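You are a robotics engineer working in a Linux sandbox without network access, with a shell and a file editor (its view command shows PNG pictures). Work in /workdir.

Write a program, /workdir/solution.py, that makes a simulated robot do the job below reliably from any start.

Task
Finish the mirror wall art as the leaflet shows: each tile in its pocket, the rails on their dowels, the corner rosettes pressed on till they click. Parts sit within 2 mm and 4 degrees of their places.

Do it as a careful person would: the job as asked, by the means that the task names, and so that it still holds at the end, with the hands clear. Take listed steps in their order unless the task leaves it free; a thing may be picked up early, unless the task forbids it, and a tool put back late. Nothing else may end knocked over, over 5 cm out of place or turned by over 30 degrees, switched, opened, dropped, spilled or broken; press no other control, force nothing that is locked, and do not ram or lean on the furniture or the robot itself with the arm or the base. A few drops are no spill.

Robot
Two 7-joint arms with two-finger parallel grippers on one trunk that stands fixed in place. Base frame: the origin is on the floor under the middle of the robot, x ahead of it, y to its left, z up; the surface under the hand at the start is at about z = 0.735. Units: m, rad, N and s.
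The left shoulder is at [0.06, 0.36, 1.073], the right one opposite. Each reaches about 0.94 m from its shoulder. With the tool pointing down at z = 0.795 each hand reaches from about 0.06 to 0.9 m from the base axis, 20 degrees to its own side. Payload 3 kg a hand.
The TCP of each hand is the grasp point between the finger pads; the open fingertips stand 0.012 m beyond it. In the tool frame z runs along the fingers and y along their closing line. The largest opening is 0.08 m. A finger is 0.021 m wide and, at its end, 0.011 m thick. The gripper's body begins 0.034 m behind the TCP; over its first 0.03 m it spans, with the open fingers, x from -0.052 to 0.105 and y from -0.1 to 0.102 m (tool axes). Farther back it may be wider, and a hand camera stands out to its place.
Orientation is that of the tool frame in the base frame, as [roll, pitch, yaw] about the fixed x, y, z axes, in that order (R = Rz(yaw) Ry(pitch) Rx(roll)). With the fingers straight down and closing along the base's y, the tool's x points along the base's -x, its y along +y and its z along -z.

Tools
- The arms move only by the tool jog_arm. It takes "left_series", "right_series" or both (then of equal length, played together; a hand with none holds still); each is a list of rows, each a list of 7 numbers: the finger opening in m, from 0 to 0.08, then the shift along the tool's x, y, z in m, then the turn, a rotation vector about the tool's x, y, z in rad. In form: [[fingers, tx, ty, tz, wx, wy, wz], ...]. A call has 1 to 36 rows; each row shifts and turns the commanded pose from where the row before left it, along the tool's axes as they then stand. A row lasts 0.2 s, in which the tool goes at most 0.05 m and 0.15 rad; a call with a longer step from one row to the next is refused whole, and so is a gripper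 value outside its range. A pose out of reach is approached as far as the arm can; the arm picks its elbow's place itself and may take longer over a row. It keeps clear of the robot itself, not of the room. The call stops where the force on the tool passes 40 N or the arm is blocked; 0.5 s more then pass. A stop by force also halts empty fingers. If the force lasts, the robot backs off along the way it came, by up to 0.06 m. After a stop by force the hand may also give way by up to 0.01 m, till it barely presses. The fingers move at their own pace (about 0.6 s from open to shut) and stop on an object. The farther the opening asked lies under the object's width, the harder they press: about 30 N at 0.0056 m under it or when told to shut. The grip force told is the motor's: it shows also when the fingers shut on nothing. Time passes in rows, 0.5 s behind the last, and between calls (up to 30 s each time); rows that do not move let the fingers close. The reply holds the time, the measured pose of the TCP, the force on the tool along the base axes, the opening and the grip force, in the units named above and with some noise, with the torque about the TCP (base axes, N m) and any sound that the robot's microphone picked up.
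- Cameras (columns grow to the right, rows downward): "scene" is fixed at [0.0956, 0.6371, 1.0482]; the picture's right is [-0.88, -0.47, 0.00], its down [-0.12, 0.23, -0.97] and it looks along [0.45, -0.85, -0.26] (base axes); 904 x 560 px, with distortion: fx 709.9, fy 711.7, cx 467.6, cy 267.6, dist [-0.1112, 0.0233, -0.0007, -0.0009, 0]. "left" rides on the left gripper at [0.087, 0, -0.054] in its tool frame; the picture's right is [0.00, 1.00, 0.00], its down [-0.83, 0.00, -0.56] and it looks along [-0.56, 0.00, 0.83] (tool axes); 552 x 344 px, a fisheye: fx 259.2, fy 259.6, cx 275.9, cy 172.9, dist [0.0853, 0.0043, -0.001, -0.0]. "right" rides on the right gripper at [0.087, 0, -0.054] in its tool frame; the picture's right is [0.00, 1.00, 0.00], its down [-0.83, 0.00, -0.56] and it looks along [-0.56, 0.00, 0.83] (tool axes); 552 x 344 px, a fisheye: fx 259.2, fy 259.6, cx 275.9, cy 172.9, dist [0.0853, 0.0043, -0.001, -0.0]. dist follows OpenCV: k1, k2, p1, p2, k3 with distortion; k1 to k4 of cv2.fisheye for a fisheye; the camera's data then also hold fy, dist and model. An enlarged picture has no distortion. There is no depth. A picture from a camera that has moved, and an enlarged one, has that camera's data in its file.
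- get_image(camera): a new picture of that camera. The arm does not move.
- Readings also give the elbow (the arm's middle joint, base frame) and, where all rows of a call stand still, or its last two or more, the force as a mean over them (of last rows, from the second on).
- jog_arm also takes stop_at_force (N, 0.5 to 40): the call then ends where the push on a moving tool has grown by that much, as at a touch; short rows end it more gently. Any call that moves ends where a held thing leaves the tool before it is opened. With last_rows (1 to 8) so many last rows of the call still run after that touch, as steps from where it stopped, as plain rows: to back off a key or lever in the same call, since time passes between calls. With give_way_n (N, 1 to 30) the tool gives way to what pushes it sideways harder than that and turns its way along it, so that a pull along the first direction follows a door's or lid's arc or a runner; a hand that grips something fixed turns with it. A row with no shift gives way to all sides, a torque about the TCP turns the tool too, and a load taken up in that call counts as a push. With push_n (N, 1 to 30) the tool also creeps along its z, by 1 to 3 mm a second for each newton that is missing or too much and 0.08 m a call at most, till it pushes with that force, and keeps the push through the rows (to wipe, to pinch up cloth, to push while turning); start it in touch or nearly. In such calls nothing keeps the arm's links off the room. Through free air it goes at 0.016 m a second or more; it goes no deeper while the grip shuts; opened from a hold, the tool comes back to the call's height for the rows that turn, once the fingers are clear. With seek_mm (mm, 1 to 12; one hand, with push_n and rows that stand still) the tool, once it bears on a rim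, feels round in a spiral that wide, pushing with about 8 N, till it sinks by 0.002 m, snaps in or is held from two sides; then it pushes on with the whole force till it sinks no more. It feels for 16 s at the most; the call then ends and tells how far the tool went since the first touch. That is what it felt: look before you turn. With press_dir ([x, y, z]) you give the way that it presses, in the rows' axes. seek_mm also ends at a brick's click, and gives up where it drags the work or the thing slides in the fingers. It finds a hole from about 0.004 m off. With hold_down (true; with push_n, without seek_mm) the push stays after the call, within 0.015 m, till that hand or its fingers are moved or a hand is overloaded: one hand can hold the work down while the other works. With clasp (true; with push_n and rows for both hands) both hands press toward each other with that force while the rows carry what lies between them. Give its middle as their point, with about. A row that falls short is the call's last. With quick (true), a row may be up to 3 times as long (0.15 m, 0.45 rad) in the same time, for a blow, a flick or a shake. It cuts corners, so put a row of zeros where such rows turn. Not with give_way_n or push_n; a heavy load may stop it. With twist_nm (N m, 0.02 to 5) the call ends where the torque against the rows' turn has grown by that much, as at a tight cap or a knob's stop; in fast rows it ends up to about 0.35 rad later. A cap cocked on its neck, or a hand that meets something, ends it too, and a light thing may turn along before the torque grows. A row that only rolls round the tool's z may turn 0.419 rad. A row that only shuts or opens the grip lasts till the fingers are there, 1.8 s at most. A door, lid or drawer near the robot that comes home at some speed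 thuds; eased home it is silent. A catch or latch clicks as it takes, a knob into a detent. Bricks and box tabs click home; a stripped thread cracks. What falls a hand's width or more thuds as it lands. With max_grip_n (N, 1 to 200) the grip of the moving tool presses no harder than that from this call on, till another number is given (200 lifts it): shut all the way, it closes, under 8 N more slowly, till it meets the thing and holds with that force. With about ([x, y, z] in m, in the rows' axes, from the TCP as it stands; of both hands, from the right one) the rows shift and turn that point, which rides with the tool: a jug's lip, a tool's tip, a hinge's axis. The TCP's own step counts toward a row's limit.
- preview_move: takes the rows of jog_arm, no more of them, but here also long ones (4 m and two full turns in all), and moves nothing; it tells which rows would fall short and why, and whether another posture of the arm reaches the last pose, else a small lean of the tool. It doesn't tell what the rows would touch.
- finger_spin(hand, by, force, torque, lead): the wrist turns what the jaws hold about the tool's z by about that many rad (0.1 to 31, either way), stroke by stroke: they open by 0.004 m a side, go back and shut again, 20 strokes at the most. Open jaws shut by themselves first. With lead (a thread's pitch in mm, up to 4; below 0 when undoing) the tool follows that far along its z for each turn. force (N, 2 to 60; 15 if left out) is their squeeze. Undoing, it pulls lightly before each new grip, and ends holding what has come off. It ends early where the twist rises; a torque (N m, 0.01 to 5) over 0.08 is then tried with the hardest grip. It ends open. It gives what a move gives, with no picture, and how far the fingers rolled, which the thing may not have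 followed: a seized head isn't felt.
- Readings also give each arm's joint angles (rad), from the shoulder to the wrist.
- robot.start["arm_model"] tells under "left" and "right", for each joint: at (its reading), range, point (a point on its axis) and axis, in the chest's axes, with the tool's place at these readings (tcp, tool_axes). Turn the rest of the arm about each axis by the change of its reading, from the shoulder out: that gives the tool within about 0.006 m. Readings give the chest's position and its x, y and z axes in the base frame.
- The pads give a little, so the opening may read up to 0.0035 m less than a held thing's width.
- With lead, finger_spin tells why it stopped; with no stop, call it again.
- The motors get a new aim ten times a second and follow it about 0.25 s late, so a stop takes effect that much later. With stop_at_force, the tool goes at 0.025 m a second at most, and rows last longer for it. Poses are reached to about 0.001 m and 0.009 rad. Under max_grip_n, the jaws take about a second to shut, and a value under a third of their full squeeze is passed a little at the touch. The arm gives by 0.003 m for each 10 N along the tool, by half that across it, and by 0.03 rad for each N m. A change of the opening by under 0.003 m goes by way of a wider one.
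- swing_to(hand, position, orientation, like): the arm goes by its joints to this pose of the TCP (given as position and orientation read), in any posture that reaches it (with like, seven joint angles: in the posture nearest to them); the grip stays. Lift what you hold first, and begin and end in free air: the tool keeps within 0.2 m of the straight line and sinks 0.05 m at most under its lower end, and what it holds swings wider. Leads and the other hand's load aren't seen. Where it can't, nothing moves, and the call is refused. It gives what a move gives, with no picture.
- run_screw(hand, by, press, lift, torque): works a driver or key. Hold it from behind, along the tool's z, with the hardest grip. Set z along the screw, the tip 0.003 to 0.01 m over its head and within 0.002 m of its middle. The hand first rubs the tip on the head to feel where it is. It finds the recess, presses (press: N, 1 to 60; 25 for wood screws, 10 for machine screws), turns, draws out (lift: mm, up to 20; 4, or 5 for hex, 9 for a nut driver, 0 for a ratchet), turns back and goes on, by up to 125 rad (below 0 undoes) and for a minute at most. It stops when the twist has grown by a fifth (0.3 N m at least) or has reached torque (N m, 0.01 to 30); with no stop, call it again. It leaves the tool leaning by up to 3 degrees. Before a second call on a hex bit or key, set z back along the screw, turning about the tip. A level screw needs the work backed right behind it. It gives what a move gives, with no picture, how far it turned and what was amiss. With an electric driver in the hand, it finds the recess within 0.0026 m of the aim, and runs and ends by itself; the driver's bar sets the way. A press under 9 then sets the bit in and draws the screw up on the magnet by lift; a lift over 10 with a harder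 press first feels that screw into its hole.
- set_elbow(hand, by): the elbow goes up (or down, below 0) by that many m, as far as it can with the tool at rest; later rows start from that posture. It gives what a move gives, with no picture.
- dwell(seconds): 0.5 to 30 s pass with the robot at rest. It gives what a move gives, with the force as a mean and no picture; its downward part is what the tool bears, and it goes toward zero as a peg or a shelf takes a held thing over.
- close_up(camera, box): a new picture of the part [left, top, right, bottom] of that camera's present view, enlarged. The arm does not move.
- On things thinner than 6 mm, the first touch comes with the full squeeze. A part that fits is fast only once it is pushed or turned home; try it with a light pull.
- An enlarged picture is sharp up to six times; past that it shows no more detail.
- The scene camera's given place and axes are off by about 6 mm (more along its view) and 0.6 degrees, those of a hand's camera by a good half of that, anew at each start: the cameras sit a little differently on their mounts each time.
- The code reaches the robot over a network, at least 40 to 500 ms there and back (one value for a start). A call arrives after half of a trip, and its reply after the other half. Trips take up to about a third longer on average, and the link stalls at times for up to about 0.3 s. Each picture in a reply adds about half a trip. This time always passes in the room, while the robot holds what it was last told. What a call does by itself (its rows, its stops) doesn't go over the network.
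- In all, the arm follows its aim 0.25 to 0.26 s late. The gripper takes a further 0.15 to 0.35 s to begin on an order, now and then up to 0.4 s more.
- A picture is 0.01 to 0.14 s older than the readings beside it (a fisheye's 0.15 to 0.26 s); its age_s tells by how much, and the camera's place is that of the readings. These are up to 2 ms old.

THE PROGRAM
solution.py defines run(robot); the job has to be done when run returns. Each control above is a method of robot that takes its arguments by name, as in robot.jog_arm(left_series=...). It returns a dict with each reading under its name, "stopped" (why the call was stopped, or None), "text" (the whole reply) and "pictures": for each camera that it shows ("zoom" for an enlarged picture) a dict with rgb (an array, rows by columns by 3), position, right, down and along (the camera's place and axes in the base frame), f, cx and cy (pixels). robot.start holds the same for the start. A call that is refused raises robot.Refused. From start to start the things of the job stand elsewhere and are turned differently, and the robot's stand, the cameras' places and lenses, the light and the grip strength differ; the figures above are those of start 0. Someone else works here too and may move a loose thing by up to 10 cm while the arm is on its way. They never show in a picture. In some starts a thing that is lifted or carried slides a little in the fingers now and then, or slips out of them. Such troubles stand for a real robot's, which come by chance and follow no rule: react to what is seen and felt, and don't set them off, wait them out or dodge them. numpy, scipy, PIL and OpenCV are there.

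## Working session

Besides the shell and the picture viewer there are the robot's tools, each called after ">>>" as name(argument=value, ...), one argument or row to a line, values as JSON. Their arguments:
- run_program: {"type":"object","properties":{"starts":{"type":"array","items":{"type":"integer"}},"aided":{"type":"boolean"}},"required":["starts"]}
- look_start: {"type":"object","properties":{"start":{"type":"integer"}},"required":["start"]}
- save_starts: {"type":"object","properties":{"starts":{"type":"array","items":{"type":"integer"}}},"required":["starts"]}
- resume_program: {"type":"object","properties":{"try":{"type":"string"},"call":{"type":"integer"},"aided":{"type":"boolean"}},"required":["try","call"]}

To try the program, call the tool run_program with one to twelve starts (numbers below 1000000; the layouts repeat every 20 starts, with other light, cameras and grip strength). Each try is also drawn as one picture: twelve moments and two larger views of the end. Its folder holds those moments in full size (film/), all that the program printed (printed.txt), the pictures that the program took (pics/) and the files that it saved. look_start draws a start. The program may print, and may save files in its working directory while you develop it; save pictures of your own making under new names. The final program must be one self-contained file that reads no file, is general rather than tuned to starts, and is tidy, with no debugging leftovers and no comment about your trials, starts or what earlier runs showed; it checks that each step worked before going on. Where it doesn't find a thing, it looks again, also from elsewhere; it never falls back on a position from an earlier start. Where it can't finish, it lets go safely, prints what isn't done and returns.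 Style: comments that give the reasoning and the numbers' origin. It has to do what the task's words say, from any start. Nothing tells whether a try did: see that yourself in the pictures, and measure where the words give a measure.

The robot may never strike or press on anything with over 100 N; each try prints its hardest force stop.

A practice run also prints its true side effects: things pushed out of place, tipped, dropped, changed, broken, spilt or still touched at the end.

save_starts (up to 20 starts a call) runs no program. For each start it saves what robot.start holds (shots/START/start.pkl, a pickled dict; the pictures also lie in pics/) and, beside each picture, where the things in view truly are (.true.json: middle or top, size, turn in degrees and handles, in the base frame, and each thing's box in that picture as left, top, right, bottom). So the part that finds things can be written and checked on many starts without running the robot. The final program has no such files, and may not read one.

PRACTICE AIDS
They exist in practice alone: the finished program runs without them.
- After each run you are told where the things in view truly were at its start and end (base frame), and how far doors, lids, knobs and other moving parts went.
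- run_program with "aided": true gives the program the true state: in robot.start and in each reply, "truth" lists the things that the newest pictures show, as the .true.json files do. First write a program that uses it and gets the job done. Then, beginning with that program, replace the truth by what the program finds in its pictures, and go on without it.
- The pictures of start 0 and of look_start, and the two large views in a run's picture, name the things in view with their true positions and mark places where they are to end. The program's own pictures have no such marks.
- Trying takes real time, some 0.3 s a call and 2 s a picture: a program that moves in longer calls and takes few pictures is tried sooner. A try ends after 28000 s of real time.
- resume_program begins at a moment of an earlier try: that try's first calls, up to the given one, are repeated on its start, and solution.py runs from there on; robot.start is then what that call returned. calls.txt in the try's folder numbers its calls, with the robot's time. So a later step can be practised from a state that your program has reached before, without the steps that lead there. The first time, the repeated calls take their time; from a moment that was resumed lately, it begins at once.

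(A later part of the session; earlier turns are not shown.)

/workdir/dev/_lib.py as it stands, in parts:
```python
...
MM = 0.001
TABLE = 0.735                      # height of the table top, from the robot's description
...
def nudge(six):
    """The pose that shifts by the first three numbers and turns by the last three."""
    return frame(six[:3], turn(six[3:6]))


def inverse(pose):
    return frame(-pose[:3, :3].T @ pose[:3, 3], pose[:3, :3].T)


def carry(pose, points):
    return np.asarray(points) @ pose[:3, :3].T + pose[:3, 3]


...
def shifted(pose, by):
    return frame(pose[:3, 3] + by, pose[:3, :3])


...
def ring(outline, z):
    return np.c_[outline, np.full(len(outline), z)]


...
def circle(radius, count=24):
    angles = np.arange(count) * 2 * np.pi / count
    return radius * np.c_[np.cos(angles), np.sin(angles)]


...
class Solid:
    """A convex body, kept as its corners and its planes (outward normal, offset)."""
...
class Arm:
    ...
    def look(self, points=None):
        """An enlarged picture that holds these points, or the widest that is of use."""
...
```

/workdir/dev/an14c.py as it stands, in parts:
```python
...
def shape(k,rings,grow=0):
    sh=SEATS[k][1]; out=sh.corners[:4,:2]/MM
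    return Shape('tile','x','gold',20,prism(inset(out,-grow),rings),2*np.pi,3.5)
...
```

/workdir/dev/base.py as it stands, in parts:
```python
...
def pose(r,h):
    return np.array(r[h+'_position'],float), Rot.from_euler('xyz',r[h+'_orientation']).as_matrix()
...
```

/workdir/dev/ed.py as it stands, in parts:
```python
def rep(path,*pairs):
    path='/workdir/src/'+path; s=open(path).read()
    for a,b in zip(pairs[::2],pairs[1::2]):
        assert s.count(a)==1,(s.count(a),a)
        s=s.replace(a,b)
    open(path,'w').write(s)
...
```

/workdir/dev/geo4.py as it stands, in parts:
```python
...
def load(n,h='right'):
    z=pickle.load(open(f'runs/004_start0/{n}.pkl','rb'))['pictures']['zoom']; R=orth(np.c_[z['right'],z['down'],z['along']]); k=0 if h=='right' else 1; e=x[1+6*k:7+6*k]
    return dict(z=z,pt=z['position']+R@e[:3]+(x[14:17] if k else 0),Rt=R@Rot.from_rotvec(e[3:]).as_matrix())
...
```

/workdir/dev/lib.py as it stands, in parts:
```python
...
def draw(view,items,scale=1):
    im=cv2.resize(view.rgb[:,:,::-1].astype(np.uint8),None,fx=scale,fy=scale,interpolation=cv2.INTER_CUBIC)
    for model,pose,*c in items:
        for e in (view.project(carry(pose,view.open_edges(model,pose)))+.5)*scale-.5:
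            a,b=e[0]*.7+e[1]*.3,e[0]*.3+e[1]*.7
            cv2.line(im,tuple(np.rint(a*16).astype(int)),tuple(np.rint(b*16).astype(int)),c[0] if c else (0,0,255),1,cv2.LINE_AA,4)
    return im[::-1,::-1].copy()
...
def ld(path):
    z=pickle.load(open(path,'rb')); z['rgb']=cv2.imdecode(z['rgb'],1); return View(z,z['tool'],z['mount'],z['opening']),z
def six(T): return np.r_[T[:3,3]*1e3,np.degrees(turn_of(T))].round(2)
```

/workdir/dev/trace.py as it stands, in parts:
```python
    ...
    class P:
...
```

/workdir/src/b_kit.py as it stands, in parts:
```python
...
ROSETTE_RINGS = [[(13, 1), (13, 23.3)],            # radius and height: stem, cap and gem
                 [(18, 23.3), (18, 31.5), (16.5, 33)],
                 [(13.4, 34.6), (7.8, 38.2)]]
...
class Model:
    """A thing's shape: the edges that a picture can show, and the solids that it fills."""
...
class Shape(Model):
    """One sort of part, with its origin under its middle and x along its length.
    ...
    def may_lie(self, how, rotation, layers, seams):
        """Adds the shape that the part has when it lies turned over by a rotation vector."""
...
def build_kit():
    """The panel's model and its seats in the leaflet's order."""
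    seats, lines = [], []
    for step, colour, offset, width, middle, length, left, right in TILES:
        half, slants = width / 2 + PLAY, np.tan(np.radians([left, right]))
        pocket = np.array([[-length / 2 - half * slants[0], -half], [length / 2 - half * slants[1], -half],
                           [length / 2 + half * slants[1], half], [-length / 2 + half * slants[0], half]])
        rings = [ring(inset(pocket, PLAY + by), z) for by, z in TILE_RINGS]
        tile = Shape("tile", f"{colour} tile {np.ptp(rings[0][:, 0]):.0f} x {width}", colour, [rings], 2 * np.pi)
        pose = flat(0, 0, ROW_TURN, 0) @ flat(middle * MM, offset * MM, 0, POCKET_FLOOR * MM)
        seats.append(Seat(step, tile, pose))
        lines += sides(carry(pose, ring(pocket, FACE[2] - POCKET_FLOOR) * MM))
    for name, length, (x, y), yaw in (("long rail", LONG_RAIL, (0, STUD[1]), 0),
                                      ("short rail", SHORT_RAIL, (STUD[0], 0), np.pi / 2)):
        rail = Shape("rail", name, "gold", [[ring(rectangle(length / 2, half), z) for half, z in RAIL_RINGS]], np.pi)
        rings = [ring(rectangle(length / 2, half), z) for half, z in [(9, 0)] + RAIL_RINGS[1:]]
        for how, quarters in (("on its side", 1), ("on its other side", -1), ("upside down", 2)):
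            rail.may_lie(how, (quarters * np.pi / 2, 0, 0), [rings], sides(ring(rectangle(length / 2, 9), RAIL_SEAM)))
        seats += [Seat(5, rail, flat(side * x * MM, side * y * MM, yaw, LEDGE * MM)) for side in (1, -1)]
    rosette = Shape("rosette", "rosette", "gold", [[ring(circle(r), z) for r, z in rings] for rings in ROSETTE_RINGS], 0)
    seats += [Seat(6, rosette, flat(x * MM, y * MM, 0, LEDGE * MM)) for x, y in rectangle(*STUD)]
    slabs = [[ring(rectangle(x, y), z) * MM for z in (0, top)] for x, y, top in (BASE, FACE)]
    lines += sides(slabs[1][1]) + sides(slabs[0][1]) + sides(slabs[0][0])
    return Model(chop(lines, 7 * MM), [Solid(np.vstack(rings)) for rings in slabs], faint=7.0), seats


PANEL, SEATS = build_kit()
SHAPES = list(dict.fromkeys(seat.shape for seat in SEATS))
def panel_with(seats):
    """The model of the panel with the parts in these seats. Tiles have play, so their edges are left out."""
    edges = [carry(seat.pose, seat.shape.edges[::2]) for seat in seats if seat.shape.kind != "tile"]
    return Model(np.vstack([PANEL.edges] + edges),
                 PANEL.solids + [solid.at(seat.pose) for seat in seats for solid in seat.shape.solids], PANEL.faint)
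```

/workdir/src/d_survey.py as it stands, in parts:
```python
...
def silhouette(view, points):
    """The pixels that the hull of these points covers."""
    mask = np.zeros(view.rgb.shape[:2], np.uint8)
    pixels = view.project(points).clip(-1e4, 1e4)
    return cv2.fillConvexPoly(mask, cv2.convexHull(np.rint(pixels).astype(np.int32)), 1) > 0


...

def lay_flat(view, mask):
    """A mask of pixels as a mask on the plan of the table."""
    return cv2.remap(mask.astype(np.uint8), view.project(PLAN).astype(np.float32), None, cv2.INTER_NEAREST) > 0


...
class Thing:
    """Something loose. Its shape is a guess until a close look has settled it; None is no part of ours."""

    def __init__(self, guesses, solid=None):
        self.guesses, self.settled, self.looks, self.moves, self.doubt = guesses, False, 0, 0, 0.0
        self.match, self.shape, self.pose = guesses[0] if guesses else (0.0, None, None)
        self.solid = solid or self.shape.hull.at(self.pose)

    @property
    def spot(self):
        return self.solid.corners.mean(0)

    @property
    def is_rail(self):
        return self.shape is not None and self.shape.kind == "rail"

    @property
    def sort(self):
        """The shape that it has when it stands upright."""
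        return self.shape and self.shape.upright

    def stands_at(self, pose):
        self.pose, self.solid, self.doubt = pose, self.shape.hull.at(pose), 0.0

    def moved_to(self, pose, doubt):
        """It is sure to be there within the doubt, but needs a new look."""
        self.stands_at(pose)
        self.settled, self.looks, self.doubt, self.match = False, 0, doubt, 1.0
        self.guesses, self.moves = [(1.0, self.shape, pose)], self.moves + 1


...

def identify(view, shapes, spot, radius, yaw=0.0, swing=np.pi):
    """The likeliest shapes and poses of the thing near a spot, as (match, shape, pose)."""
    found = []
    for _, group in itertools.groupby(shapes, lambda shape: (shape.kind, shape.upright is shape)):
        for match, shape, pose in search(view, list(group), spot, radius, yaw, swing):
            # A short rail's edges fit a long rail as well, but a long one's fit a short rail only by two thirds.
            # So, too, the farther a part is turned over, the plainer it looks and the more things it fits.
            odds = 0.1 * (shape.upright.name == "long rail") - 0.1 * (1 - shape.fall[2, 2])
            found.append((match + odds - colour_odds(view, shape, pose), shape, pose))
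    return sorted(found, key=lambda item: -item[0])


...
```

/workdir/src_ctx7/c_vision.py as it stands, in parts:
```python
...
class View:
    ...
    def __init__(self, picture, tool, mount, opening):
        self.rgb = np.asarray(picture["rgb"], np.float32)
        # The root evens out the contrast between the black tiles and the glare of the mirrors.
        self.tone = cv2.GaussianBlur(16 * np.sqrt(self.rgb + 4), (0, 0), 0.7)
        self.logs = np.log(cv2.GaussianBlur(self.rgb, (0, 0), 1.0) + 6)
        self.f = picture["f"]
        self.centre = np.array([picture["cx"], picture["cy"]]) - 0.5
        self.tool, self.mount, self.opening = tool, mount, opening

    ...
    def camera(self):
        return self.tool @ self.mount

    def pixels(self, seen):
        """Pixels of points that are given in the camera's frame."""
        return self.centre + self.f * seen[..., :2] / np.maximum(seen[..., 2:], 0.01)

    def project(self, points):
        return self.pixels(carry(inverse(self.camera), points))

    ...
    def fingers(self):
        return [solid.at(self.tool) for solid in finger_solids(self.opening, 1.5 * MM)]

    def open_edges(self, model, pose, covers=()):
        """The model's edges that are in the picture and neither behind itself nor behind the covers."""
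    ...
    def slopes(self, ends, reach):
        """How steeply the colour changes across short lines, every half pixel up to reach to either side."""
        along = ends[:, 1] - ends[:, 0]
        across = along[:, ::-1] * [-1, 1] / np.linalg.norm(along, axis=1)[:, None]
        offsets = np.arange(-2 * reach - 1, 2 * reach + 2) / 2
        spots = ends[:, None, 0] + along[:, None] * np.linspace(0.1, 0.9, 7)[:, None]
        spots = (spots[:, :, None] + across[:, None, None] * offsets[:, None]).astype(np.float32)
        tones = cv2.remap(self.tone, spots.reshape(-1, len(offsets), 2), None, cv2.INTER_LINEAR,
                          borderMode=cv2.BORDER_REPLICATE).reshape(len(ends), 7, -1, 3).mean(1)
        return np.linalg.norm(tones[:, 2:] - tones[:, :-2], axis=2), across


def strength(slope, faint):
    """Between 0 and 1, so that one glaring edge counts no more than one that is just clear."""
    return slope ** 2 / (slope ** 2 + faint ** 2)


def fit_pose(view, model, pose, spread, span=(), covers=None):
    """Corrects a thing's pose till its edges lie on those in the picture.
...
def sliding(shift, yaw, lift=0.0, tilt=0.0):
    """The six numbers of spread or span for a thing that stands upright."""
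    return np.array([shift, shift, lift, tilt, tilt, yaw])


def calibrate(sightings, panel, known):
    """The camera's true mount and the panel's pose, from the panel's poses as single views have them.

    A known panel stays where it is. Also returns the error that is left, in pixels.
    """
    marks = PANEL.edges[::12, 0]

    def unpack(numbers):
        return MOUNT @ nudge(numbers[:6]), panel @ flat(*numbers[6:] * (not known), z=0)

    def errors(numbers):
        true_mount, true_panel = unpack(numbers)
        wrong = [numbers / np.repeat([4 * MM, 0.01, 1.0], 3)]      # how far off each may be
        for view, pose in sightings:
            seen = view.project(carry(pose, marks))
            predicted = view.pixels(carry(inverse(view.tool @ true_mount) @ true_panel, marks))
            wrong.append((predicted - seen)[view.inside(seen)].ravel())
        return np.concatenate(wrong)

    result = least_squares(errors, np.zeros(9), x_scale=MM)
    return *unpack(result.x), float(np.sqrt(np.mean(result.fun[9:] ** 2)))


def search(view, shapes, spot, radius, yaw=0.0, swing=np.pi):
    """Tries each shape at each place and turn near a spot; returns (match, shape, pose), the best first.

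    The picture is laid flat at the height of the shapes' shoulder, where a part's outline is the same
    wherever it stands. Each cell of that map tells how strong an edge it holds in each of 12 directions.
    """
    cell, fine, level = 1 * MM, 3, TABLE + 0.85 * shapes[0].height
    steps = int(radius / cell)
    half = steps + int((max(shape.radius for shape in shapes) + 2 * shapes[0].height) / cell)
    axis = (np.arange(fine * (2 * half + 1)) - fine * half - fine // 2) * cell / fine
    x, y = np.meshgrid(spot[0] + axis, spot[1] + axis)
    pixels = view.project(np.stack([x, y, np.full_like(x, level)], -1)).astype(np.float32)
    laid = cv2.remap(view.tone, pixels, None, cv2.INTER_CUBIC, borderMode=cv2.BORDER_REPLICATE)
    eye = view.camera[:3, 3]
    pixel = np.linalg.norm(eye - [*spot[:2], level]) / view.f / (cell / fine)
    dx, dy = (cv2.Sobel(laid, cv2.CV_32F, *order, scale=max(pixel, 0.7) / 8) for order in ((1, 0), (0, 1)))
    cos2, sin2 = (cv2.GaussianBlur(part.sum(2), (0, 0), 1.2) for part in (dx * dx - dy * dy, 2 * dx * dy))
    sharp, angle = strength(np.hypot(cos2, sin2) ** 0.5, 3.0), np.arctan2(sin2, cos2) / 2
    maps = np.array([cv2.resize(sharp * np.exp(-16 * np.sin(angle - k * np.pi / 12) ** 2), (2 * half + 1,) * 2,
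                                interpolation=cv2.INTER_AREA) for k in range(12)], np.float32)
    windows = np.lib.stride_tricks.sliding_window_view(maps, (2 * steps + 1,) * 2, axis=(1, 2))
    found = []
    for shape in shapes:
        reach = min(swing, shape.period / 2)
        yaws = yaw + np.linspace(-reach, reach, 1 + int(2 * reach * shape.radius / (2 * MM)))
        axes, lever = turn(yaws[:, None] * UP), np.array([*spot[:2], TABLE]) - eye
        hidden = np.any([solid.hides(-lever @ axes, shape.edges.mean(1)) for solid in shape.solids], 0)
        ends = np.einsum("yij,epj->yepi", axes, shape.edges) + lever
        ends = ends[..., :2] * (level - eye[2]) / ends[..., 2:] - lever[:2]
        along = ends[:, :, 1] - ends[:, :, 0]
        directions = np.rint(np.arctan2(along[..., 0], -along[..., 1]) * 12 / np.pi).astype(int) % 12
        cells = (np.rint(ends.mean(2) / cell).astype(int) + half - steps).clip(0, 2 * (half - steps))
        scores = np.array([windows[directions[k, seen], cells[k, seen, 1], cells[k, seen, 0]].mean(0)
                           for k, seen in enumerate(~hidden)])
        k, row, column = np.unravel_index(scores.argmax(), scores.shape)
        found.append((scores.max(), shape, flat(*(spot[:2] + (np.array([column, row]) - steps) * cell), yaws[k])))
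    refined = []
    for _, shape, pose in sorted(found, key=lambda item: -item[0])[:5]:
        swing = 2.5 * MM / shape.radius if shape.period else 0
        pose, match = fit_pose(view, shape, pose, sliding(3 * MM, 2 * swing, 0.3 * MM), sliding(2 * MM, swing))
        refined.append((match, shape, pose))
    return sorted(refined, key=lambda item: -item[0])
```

View /workdir/dev/o.png

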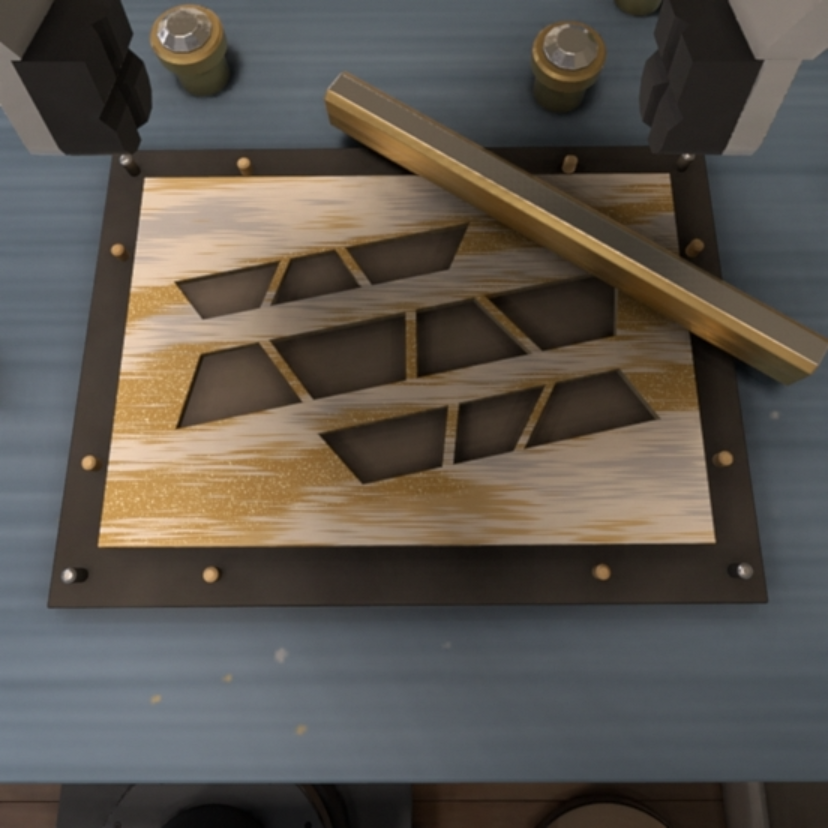

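```bash
cd /workdir/dev; cat > _e.py <<'E'
from ed import *
# --- kit
rep('b_kit.py','''    rosette = Shape("rosette", "rosette", "gold", [[ring(circle(r), z) for r, z in rings] for rings in ROSETTE_RINGS], 0)
''','''    layers = [[ring(circle(radius), z) for radius, z in rings] for rings in ROSETTE_RINGS]
    rosette = Shape("rosette", "rosette", "gold", layers, 0)
    # Lying, it rests on the rims of stem and cap, and shows their flanks as lines.
    rosette.may_lie("on its side", (0, np.arctan2(23.3, 18 - 13), 0), layers,
                    [(rings[0][point], rings[1][point]) for rings in layers[:2] for point in (6, 18)])
''')
# --- vision
rep('c_vision.py',
'''        self.f = picture["f"]
''','''        self.heeded = np.ones(self.rgb.shape[:2], np.float32)     # 0 where edges are not to count
        self.f = picture["f"]
''',
'''        tones = cv2.remap(self.tone, spots.reshape(-1, len(offsets), 2), None, cv2.INTER_LINEAR,
                          borderMode=cv2.BORDER_REPLICATE).reshape(len(ends), 7, -1, 3).mean(1)
        return np.linalg.norm(tones[:, 2:] - tones[:, :-2], axis=2), across
''','''        tones = sample(self.tone, spots.reshape(-1, len(offsets), 2)).reshape(len(ends), 7, -1, 3).mean(1)
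        return np.linalg.norm(tones[:, 2:] - tones[:, :-2], axis=2) * sample(self.heeded, spots[:, 3, 1:-1]), across


def sample(image, pixels, how=cv2.INTER_LINEAR):
    return cv2.remap(image, pixels.astype(np.float32), None, how, borderMode=cv2.BORDER_REPLICATE)
''',
'''        spots = (spots[:, :, None] + across[:, None, None] * offsets[:, None]).astype(np.float32)
''','''        spots = spots[:, :, None] + across[:, None, None] * offsets[:, None]
''',
'''def calibrate(sightings''','''def fit_aloft(view, shape, pose):
    """The pose and match of a part that may lie on top of something, and slantwise. Its size in the picture tells how high."""
    ray, swing = view.camera[:3, 3] - pose[:3, 3], (0.06 if shape.kind == "rail" else 0.3) * bool(shape.period)
    starts = [shifted(pose, ray / ray[2] * (TABLE + z * MM - pose[2, 3])) @ nudge((0, 0, 0, 0, pitch, 0))
              for z, pitch in itertools.product((3, 12, 21, 30, 39), (0, 0.08, -0.08, 0.16, -0.16))]
    return max((fit_pose(view, shape, start, sliding(4 * MM, swing, 4 * MM, 0.05), sliding(5 * MM, swing)) for start in starts),
               key=lambda fit: fit[1])


def calibrate(sightings''',
'def search(view, shapes, spot, radius, yaw=0.0, swing=np.pi):','def search(view, shapes, spot, radius, yaw, swing, aloft):',
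'''    cell, fine, level = 1 * MM, 3, TABLE + 0.85 * shapes[0].height
''','''    floor = TABLE + aloft * 25 * MM                # between the panel's face and the tiles' tops
    cell, fine, level = (1 if radius < 0.1 else 2) * MM, 3, floor + 0.85 * shapes[0].height
''',
'''    pixels = view.project(np.stack([x, y, np.full_like(x, level)], -1)).astype(np.float32)
    laid = cv2.remap(view.tone, pixels, None, cv2.INTER_CUBIC, borderMode=cv2.BORDER_REPLICATE)
    eye = view.camera[:3, 3]
''','''    pixels = view.project(np.stack([x, y, np.full_like(x, level)], -1))
    laid, eye = sample(view.tone, pixels, cv2.INTER_CUBIC), view.camera[:3, 3]
''',
'''    sharp, angle = strength(np.hypot(cos2, sin2) ** 0.5, 3.0), np.arctan2(sin2, cos2) / 2
''','''    sharp, angle = strength(np.hypot(cos2, sin2) ** 0.5, 3.0) * sample(view.heeded, pixels), np.arctan2(sin2, cos2) / 2
''',
'shape.radius / (2 * MM)))','shape.radius / (2 * cell)))',
'np.array([*spot[:2], TABLE]) - eye','np.array([*spot[:2], floor]) - eye',
'- steps) * cell), yaws[k])))','- steps) * cell), yaws[k], floor)))',
'''        pose, match = fit_pose(view, shape, pose, sliding(3 * MM, 2 * swing, 0.3 * MM), sliding(2 * MM, swing))
''','''        pose, match = (fit_aloft(view, shape, pose) if aloft else
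                       fit_pose(view, shape, pose, sliding(3 * MM, 2 * swing, 0.3 * MM), sliding(2 * MM, swing)))
''')
# --- survey
rep('d_survey.py','def identify(view, shapes, spot, radius, yaw=0.0, swing=np.pi):','def identify(view, shapes, spot, radius, yaw=0.0, swing=np.pi, aloft=False):',
'spot, radius, yaw, swing):\n            # A','spot, radius, yaw, swing, aloft):\n            # A',
'''    def stands_at(self, pose):''','''    @property
    def fallen(self):
        return self.shape is not self.sort

    @property
    def aloft(self):
        """Whether it lies on something else than the table."""
        return self.pose[2, 3] > TABLE + 3 * MM

    def stands_at(self, pose):''',
'''        """It is sure to be there within the doubt, but needs a new look."""
        self.stands_at(pose)
''','''        """It is sure to be there within the doubt, maybe another way up, but needs a new look."""
        poses = {shape: pose @ self.shape.fall @ inverse(shape.fall) for shape in [self.sort, *self.sort.fallen]}
        self.shape, pose = max(poses.items(), key=lambda item: item[1][2, 2])
        self.stands_at(pose)
''',
'''def lay_flat(view, mask):''','''def leave_out(view, panel, seats, things):
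    """Keeps the panel, its parts and these things from being taken for a part that lies among them."""
    model = Model(np.vstack([PANEL.edges] + [carry(seat.pose, seat.shape.edges) for seat in seats]), panel_with(seats).solids)
    width = int(3 * MM * view.f / np.linalg.norm(view.camera[:3, 3] - panel[:3, 3])) + 1
    cv2.polylines(view.heeded, np.rint(view.project(carry(panel, view.open_edges(model, panel)))).astype(np.int32), False, 0, width)
    for solid in [thing.solid for thing in things] + view.fingers():
        view.heeded[ndimage.binary_dilation(silhouette(view, solid.corners), iterations=width)] = 0


def lay_flat(view, mask):''')
E
python3 _e.py; cat > p5.py <<'E'
from lib import *
import re,time
R=[s for s in SHAPES if s.kind!='tile']
def test(d,n,shapes):
    v,z=ld(f'../runs/{d}/v{n}.pkl'); P=z['panel']; seats=[SEATS[i] for i in z['filled']] if not d.startswith('044') else []
    sv_=sorted(glob.glob(f'../runs/{d}/survey*.pkl'),key=os.path.getmtime); S=[pickle.load(open(f,'rb')) for f in sv_ if os.path.getmtime(f)>os.path.getmtime(f'../runs/{d}/v{n}.pkl')-1][:1] or [pickle.load(open(sv_[-1],'rb'))]
    class T: pass
    things=[]
    for g,c in S[0]['things']:
        if g and g[0][0]>0.65: t=T(); t.solid=Solid(c); things.append(t)
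    leave_out(v,P,seats,things)
    for s in shapes:
        t=time.time(); g=identify(v,[s]+s.fallen,P[:3,3],0.2,aloft=True)
        print(d,n,len(seats),[(round(float(m),2),x.name,six(p)[[0,1,2,5]].round().tolist()) for m,x,p in g[:2]],round(time.time()-t,1))
    return v,g
if __name__=='__main__':
    v,g=test('044_start9',24,R[::-1]); a=draw(v,[g[0][1:]],1.5); 
    v,g=test('035_start64',88,R[::-1]); b=draw(v,[g[0][1:]],1.5)
    test('035_start69',81,R)
    h=(v.heeded[::-1,::-1,None]*v.rgb[::-1,::-1,::-1]).astype(np.uint8)
    cv2.imwrite('o.png',np.hstack([cv2.resize(x,(640,640)) for x in (a,b,h)]))
E
python3 p5.py
```

```text
044_start9 24 0 [(0.79, 'rosette', [578.0, -316.0, 739.0, -0.0]), (0.41, 'rosette on its side', [251.0, -222.0, 747.0, 93.0])] 2.3
044_start9 24 0 [(0.75, 'short rail', [469.0, -339.0, 756.0, 56.0]), (0.48, 'short rail on its side', [461.0, -334.0, 782.0, -121.0])] 7.5
044_start9 24 0 [(0.86, 'long rail', [485.0, -307.0, 762.0, 56.0]), (0.58, 'long rail on its other side', [483.0, -304.0, 779.0, 52.0])] 18.7
035_start64 88 12 [(0.45, 'rosette on its side', [294.0, -143.0, 737.0, 0.0]), (0.1, 'rosette', [204.0, -181.0, 765.0, -0.0])] 2.1
035_start64 88 12 [(0.44, 'short rail', [184.0, -44.0, 767.0, -87.0]), (0.31, 'short rail on its side', [204.0, -39.0, 758.0, -88.0])] 6.4
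035_start64 88 12 [(0.43, 'long rail', [184.0, -31.0, 748.0, -87.0]), (0.42, 'long rail upside down', [203.0, -32.0, 739.0, -90.0])] 16.2
035_start69 81 13 [(0.64, 'long rail', [367.0, -240.0, 739.0, 90.0]), (0.15, 'long rail on its side', [284.0, -47.0, 771.0, -93.0])] 14.1
035_start69 81 13 [(0.57, 'short rail', [368.0, -206.0, 748.0, 93.0]), (0.5, 'short rail on its other side', [369.0, -205.0, 756.0, 91.0])] 5.6
035_start69 81 13 [(0.51, 'rosette on its side', [379.0, -136.0, 734.0, -1.0]), (0.41, 'rosette', [379.0, -187.0, 734.0, 0.0])] 1.4
```

View /workdir/dev/o.png

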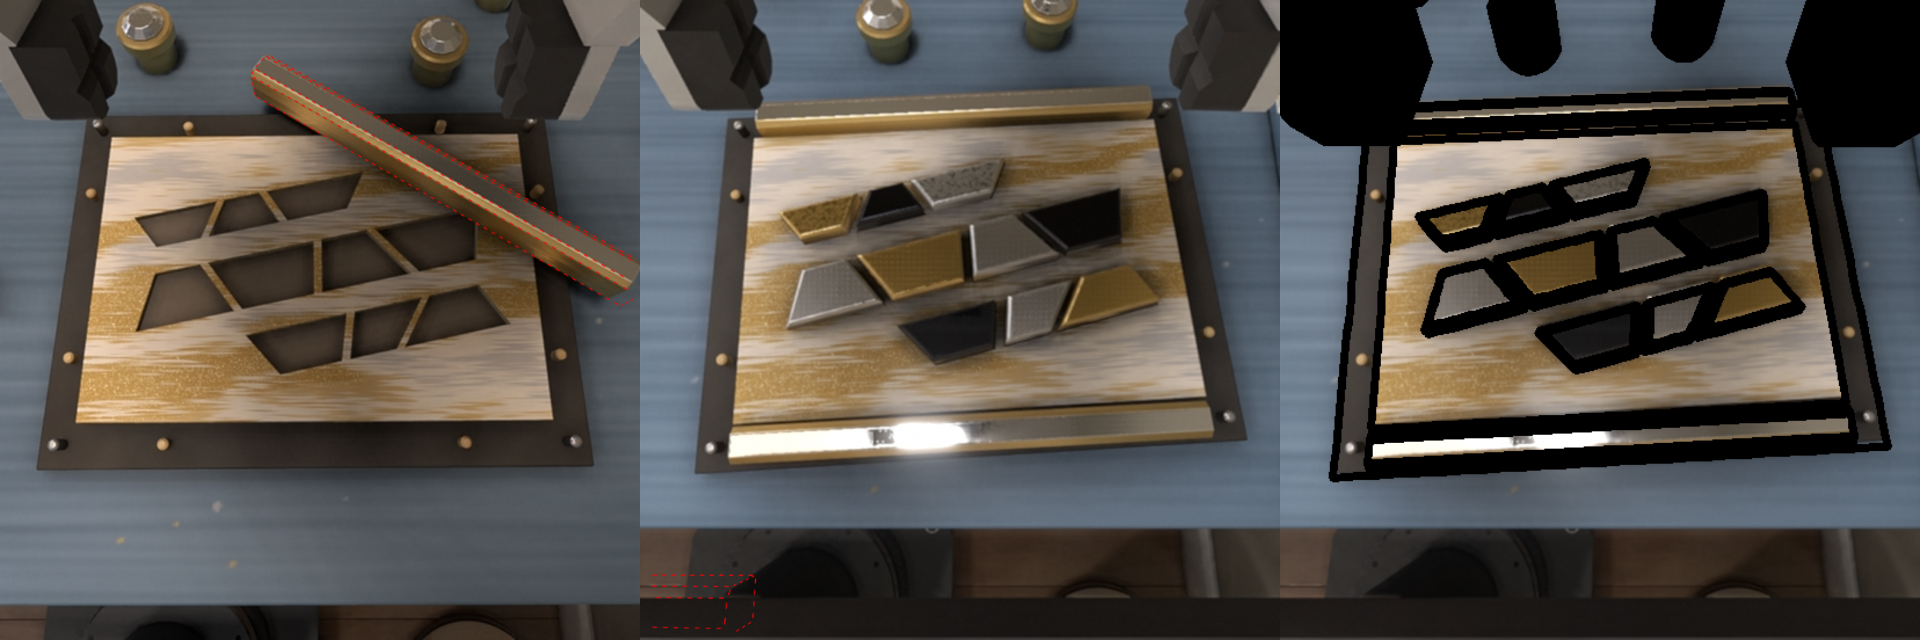

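```bash
cd /workdir; wc -l src/*.py; ls dev; cat dev/mkd.sh; cat src/a_geom.py src/b_kit.py
```

```text
  146 src/a_geom.py
  122 src/b_kit.py
  224 src/c_vision.py
  270 src/d_survey.py
  279 src/e_arm.py
  253 src/f_plan.py
  481 src/g_job.py
 1775 total
_e.py
_lib.py
a14.txt
a18.txt
a4.txt
a8.txt
an13.py
an14.py
an14b.py
an14c.py
an14d.py
an14e.py
an15.py
an15b.py
an15c.py
an20.py
an21.py
an22.py
an23.py
an24.py
an25.py
an26.py
an27.py
an28.py
an29.py
an30.py
an31.py
an32.py
an33.py
an34.py
an35.py
an36.py
an37.py
an38.py
an39.py
an40.py
an41.py
ba.py
ba2.py
base.py
bev.py
cal.pkl
cal.py
ed.py
fake.py
geo.py
geo2.py
geo3.py
geo4.py
ins.py
insp.pkl
kin.py
kin2.py
kin2.txt
kin_all.txt
lg.sh
lib.py
m0.png
m12.png
m6.png
mk.sh
mkd.sh
mont.py
o.png
o2.png
obs.pkl
p1.py
p2.py
p3.py
p4.py
p5.py
panel_ortho.png
plan.py
pockets.pkl
res.py
resurvey.py
st.py
st2.py
stuck.py
stuck14.pkl
stuck18.pkl
stuck4.pkl
stuck8.pkl
sv.py
t.png
t2.png
things0.pkl
things1.pkl
things10.pkl
things11.pkl
things12.pkl
things13.pkl
things14.pkl
things15.pkl
things16.pkl
things17.pkl
things18.pkl
things19.pkl
things2.pkl
things3.pkl
things4.pkl
things5.pkl
things6.pkl
things7.pkl
things8.pkl
things9.pkl
tiles.pkl
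trace.py
tt.py
views.pkl
x.pkl
x1.py
x2.py
x3.py
x4.py
xbase.py
xdrag.py
xexp.py
xprev.py
xrails.py
xroll.py
xsurvey.py
xswing.py
xtruth.py
#!/bin/bash
# development build: program + tracing (+ optional extra file)
cat /workdir/src/[a-y]_*.py /workdir/dev/trace.py ${1:+/workdir/dev/$1.py} > /workdir/solution.py && python3 -c "import ast;ast.parse(open('/workdir/solution.py').read())"
import functools
import itertools

import cv2
import numpy as np
from scipy import ndimage
from scipy.optimize import least_squares
from scipy.spatial import ConvexHull
from scipy.spatial.transform import Rotation

MM = 0.001
TABLE = 0.735                      # height of the table top, from the robot's description
UP = np.array([0.0, 0.0, 1.0])


# ---------------------------------------------------------------- geometry

def frame(position=(0, 0, 0), axes=np.eye(3)):
    """A pose as a 4 x 4 matrix."""
    pose = np.eye(4)
    pose[:3, :3], pose[:3, 3] = axes, position
    return pose


def turn(vector):
    return Rotation.from_rotvec(vector).as_matrix()


def turn_of(axes):
    return Rotation.from_matrix(axes[:3, :3]).as_rotvec()


def nudge(six):
    """The pose that shifts by the first three numbers and turns by the last three."""
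    return frame(six[:3], turn(six[3:6]))


def inverse(pose):
    return frame(-pose[:3, :3].T @ pose[:3, 3], pose[:3, :3].T)


def carry(pose, points):
    return np.asarray(points) @ pose[:3, :3].T + pose[:3, 3]


def flat(x, y, yaw=0.0, z=TABLE):
    """The pose of a thing that stands upright."""
    return frame((x, y, z), turn(UP * yaw))


def yaw_of(pose):
    return np.arctan2(pose[1, 0], pose[0, 0])


def shifted(pose, by):
    return frame(pose[:3, 3] + by, pose[:3, :3])


def wrap(angle):
    return (angle + np.pi) % (2 * np.pi) - np.pi


def heading(angle):
    return np.array([np.cos(angle), np.sin(angle), 0.0])


def apart(a, b):
    """Distance between two points, seen from above."""
    return float(np.hypot(a[0] - b[0], a[1] - b[1]))


def ring(outline, z):
    return np.c_[outline, np.full(len(outline), z)]


def rectangle(half_x, half_y):
    return np.array([[-half_x, -half_y], [half_x, -half_y], [half_x, half_y], [-half_x, half_y]])


def circle(radius, count=24):
    angles = np.arange(count) * 2 * np.pi / count
    return radius * np.c_[np.cos(angles), np.sin(angles)]


def inset(outline, by):
    """A counter-clockwise convex outline with each side moved inward."""
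    ahead = np.roll(outline, -1, 0) - outline
    after = ahead[:, ::-1] * [-1, 1] / np.linalg.norm(ahead, axis=1)[:, None]
    before = np.roll(after, 1, 0)
    return outline + by * (before + after) / (1 + (before * after).sum(1))[:, None]


def sides(points):
    return list(zip(points, np.roll(points, -1, 0)))


def chop(lines, length):
    """Cuts lines into short pieces; the picture is asked about each piece on its own."""
    pieces = []
    for a, b in lines:
        points = np.linspace(a, b, max(1, round(np.linalg.norm(b - a) / length)) + 1)
        pieces += zip(points[:-1], points[1:])
    return np.array(pieces)


class Solid:
    """A convex body, kept as its corners and its planes (outward normal, offset)."""

    def __init__(self, corners, planes=None):
        self.corners = np.asarray(corners, float)
        self.planes = np.unique(ConvexHull(self.corners).equations.round(7), axis=0) if planes is None else planes
        self.box = self.corners.min(0), self.corners.max(0)

    def at(self, pose):
        return Solid(carry(pose, self.corners), self.planes @ inverse(pose))

    def heights(self, points):
        return points @ self.planes[:, :3].T + self.planes[:, 3]

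    def bends_at(self, point):
        """Whether a point of the surface lies on an edge."""
        return np.ptp(self.planes[np.abs(self.heights(point)) < 1e-6, :3], axis=0).max() > 0.01

    def gap(self, other):
        """A distance that the two bodies keep at the least; below 0 they may overlap."""
        return max(self.heights(other.corners).min(0).max(), other.heights(self.corners).min(0).max())

    def hides(self, eye, points, skin=0.15 * MM):
        """Which of the points the body covers. The skin keeps its own front edges in sight."""
        start, end = self.heights(points) + skin, self.heights(eye)[..., None, :] + skin
        share = start / np.where(start == end, 1e-12, start - end)
        enters = np.where(start > 0, np.where(end < 0, share, np.inf), 0).max(-1)
        leaves = np.where(end > 0, np.where(start < 0, share, -np.inf), 1).min(-1)
        return enters < leaves


def block(xs, ys, zs):
    return Solid(np.array(list(itertools.product(xs, ys, zs))))


def column(points, bottom, top):
    """The upright solid that stands on the outline of these points."""
    outline = points[ConvexHull(points[:, :2]).vertices, :2]
    return Solid(np.vstack([ring(outline, bottom), ring(outline, top)]))


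# ---------------------------------------------------------------- the kit
# All measures of the kit, in mm, are taken from calibrated close-ups of its parts. The panel's
# frame has its origin under the panel's middle, x along its length and z up, as the leaflet draws it.

BASE, FACE = (148.5, 108.5, 9), (125, 85, 21.4)    # half length, half width, height of the rim
LEDGE, POCKET_FLOOR = 9, 16                        # the heights at which rails and rosettes, and tiles, sit
PLAY = 0.6                                         # on each side of a tile
ROW_TURN = np.radians(12)
# Leaflet step, colour, the row's offset and width, then the pocket's middle along the row,
# its length at half width, and the slant of its two ends in degrees.
TILES = [
    (2, "silver", 0, 30, -76.45, 40.6, 25, -25),
    (2, "gold", 0, 30, -26.06, 51.7, -25, 11),
    (2, "silver", 0, 30, 24.05, 39.6, 11, -31),
    (2, "black", 0, 30, 72.4, 48.65, -31, 18),
    (3, "gold", 42, 20, -73.05, 37.7, -27, 31),
    (3, "black", 42, 20, -34.05, 31.7, 31, -21.5),
    (3, "silver", 42, 20, 10.0, 47.65, -22, 35),
    (4, "black", -43, 24, -15.0, 45.8, -30, 18.5),
    (4, "silver", -43, 24, 28.6, 32.6, 18.5, 40),
    (4, "gold", -43, 24, 71.55, 44.8, 40, -22),
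]
# Every part has a 1.5 mm bevel that leads it in, round its foot or its holes; from above it is never seen.
TILE_RINGS = [(0, 1.5), (0, 12.4), (1.6, 14)]      # inset and height
RAIL_RINGS = [(9, 1.6), (9, 19.2), (5.4, 22)]      # half width and height
LONG_RAIL, SHORT_RAIL, RAIL_SEAM = 243, 163, 9.5   # the lengths, and the height of a line round the sides
STUD = (136, 96)                                   # the rails' dowels stand on the lines between the studs
ROSETTE_RINGS = [[(13, 1), (13, 23.3)],            # radius and height: stem, cap and gem
                 [(18, 23.3), (18, 31.5), (16.5, 33)],
                 [(13.4, 34.6), (7.8, 38.2)]]
# How far above its seat a part can come to rest: on the pocket's rim, on the dowels, on the stud or the rails' ends.
RESTS = {"tile": [5.4 * MM], "rail": [9 * MM], "rosette": [13 * MM, 22 * MM]}


class Model:
    """A thing's shape: the edges that a picture can show, and the solids that it fills."""

    def __init__(self, edges, solids, faint=3.0):
        self.edges, self.solids = edges, solids
        self.faint = faint                         # the slope of colour, per pixel, that counts as half an edge


class Shape(Model):
    """One sort of part, with its origin under its middle and x along its length.

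    It is made of layers, each the hull of some rings of points. Seams are lines on it that are no bends.
    """

    def __init__(self, kind, name, colour, layers, period, seams=()):
        layers = [[points * MM for points in rings] for rings in layers]
        solids = [Solid(np.vstack(rings)) for rings in layers]
        lines = [line for rings in layers for points in rings for line in sides(points)]
        if kind != "rosette":
            lines += [line for lower, upper in zip(layers[0], layers[0][1:]) for line in zip(lower, upper)]
            lines = [line for line in lines if solids[0].bends_at(np.mean(line, 0))]
        super().__init__(chop(lines + [line * MM for line in seams], (3.5 if kind == "tile" else 5) * MM), solids)
        self.kind, self.name, self.colour = kind, name, colour
        self.period = period                       # the turn after which it looks the same, 0 if round
        self.corners = np.vstack([solid.corners for solid in solids])
        self.width, self.height = np.ptp(self.corners[:, 1]), self.corners[:, 2].max()
        self.radius = np.hypot(*self.corners[:, :2].T).max()
        self.hull = column(self.corners, 0, self.height)
        # A part that has fallen over counts as a shape of its own; fall is the upright part's pose in it.
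        self.upright, self.fall, self.fallen = self, np.eye(4), []

    def may_lie(self, how, rotation, layers, seams):
        """Adds the shape that the part has when it lies turned over by a rotation vector."""
        corners = np.vstack(sum(layers, [])) @ turn(rotation).T
        fall = frame(-corners.min(0) - np.ptp(corners, axis=0) * (0.5, 0.5, 0), turn(rotation))
        layers = [[carry(fall, points) for points in rings] for rings in layers]
        shape = Shape(self.kind, f"{self.name} {how}", self.colour, layers, 2 * np.pi, carry(fall, seams))
        shape.upright, shape.fall = self, frame(fall[:3, 3] * MM, fall[:3, :3])
        self.fallen.append(shape)


class Seat:
    """A place on the panel, the shape that belongs there and the leaflet's step that puts it there."""

    def __init__(self, step, shape, pose):
        self.step, self.shape, self.pose = step, shape, pose


def build_kit():
    """The panel's model and its seats in the leaflet's order."""
    seats, lines = [], []
    for step, colour, offset, width, middle, length, left, right in TILES:
        half, slants = width / 2 + PLAY, np.tan(np.radians([left, right]))
        pocket = np.array([[-length / 2 - half * slants[0], -half], [length / 2 - half * slants[1], -half],
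                           [length / 2 + half * slants[1], half], [-length / 2 + half * slants[0], half]])
        rings = [ring(inset(pocket, PLAY + by), z) for by, z in TILE_RINGS]
        tile = Shape("tile", f"{colour} tile {np.ptp(rings[0][:, 0]):.0f} x {width}", colour, [rings], 2 * np.pi)
        pose = flat(0, 0, ROW_TURN, 0) @ flat(middle * MM, offset * MM, 0, POCKET_FLOOR * MM)
        seats.append(Seat(step, tile, pose))
        lines += sides(carry(pose, ring(pocket, FACE[2] - POCKET_FLOOR) * MM))
    for name, length, (x, y), yaw in (("long rail", LONG_RAIL, (0, STUD[1]), 0),
                                      ("short rail", SHORT_RAIL, (STUD[0], 0), np.pi / 2)):
        rail = Shape("rail", name, "gold", [[ring(rectangle(length / 2, half), z) for half, z in RAIL_RINGS]], np.pi)
        rings = [ring(rectangle(length / 2, half), z) for half, z in [(9, 0)] + RAIL_RINGS[1:]]
        for how, quarters in (("on its side", 1), ("on its other side", -1), ("upside down", 2)):
            rail.may_lie(how, (quarters * np.pi / 2, 0, 0), [rings], sides(ring(rectangle(length / 2, 9), RAIL_SEAM)))
        seats += [Seat(5, rail, flat(side * x * MM, side * y * MM, yaw, LEDGE * MM)) for side in (1, -1)]
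    layers = [[ring(circle(radius), z) for radius, z in rings] for rings in ROSETTE_RINGS]
    rosette = Shape("rosette", "rosette", "gold", layers, 0)
    # Lying, it rests on the rims of stem and cap, and shows their flanks as lines.
    rosette.may_lie("on its side", (0, np.arctan2(23.3, 18 - 13), 0), layers,
                    [(rings[0][point], rings[1][point]) for rings in layers[:2] for point in (6, 18)])
    seats += [Seat(6, rosette, flat(x * MM, y * MM, 0, LEDGE * MM)) for x, y in rectangle(*STUD)]
    slabs = [[ring(rectangle(x, y), z) * MM for z in (0, top)] for x, y, top in (BASE, FACE)]
    lines += sides(slabs[1][1]) + sides(slabs[0][1]) + sides(slabs[0][0])
    return Model(chop(lines, 7 * MM), [Solid(np.vstack(rings)) for rings in slabs], faint=7.0), seats


PANEL, SEATS = build_kit()
SHAPES = list(dict.fromkeys(seat.shape for seat in SEATS))


def panel_with(seats):
    """The model of the panel with the parts in these seats. Tiles have play, so their edges are left out."""
    edges = [carry(seat.pose, seat.shape.edges[::2]) for seat in seats if seat.shape.kind != "tile"]
    return Model(np.vstack([PANEL.edges] + edges),
                 PANEL.solids + [solid.at(seat.pose) for seat in seats for solid in seat.shape.solids], PANEL.faint)
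```

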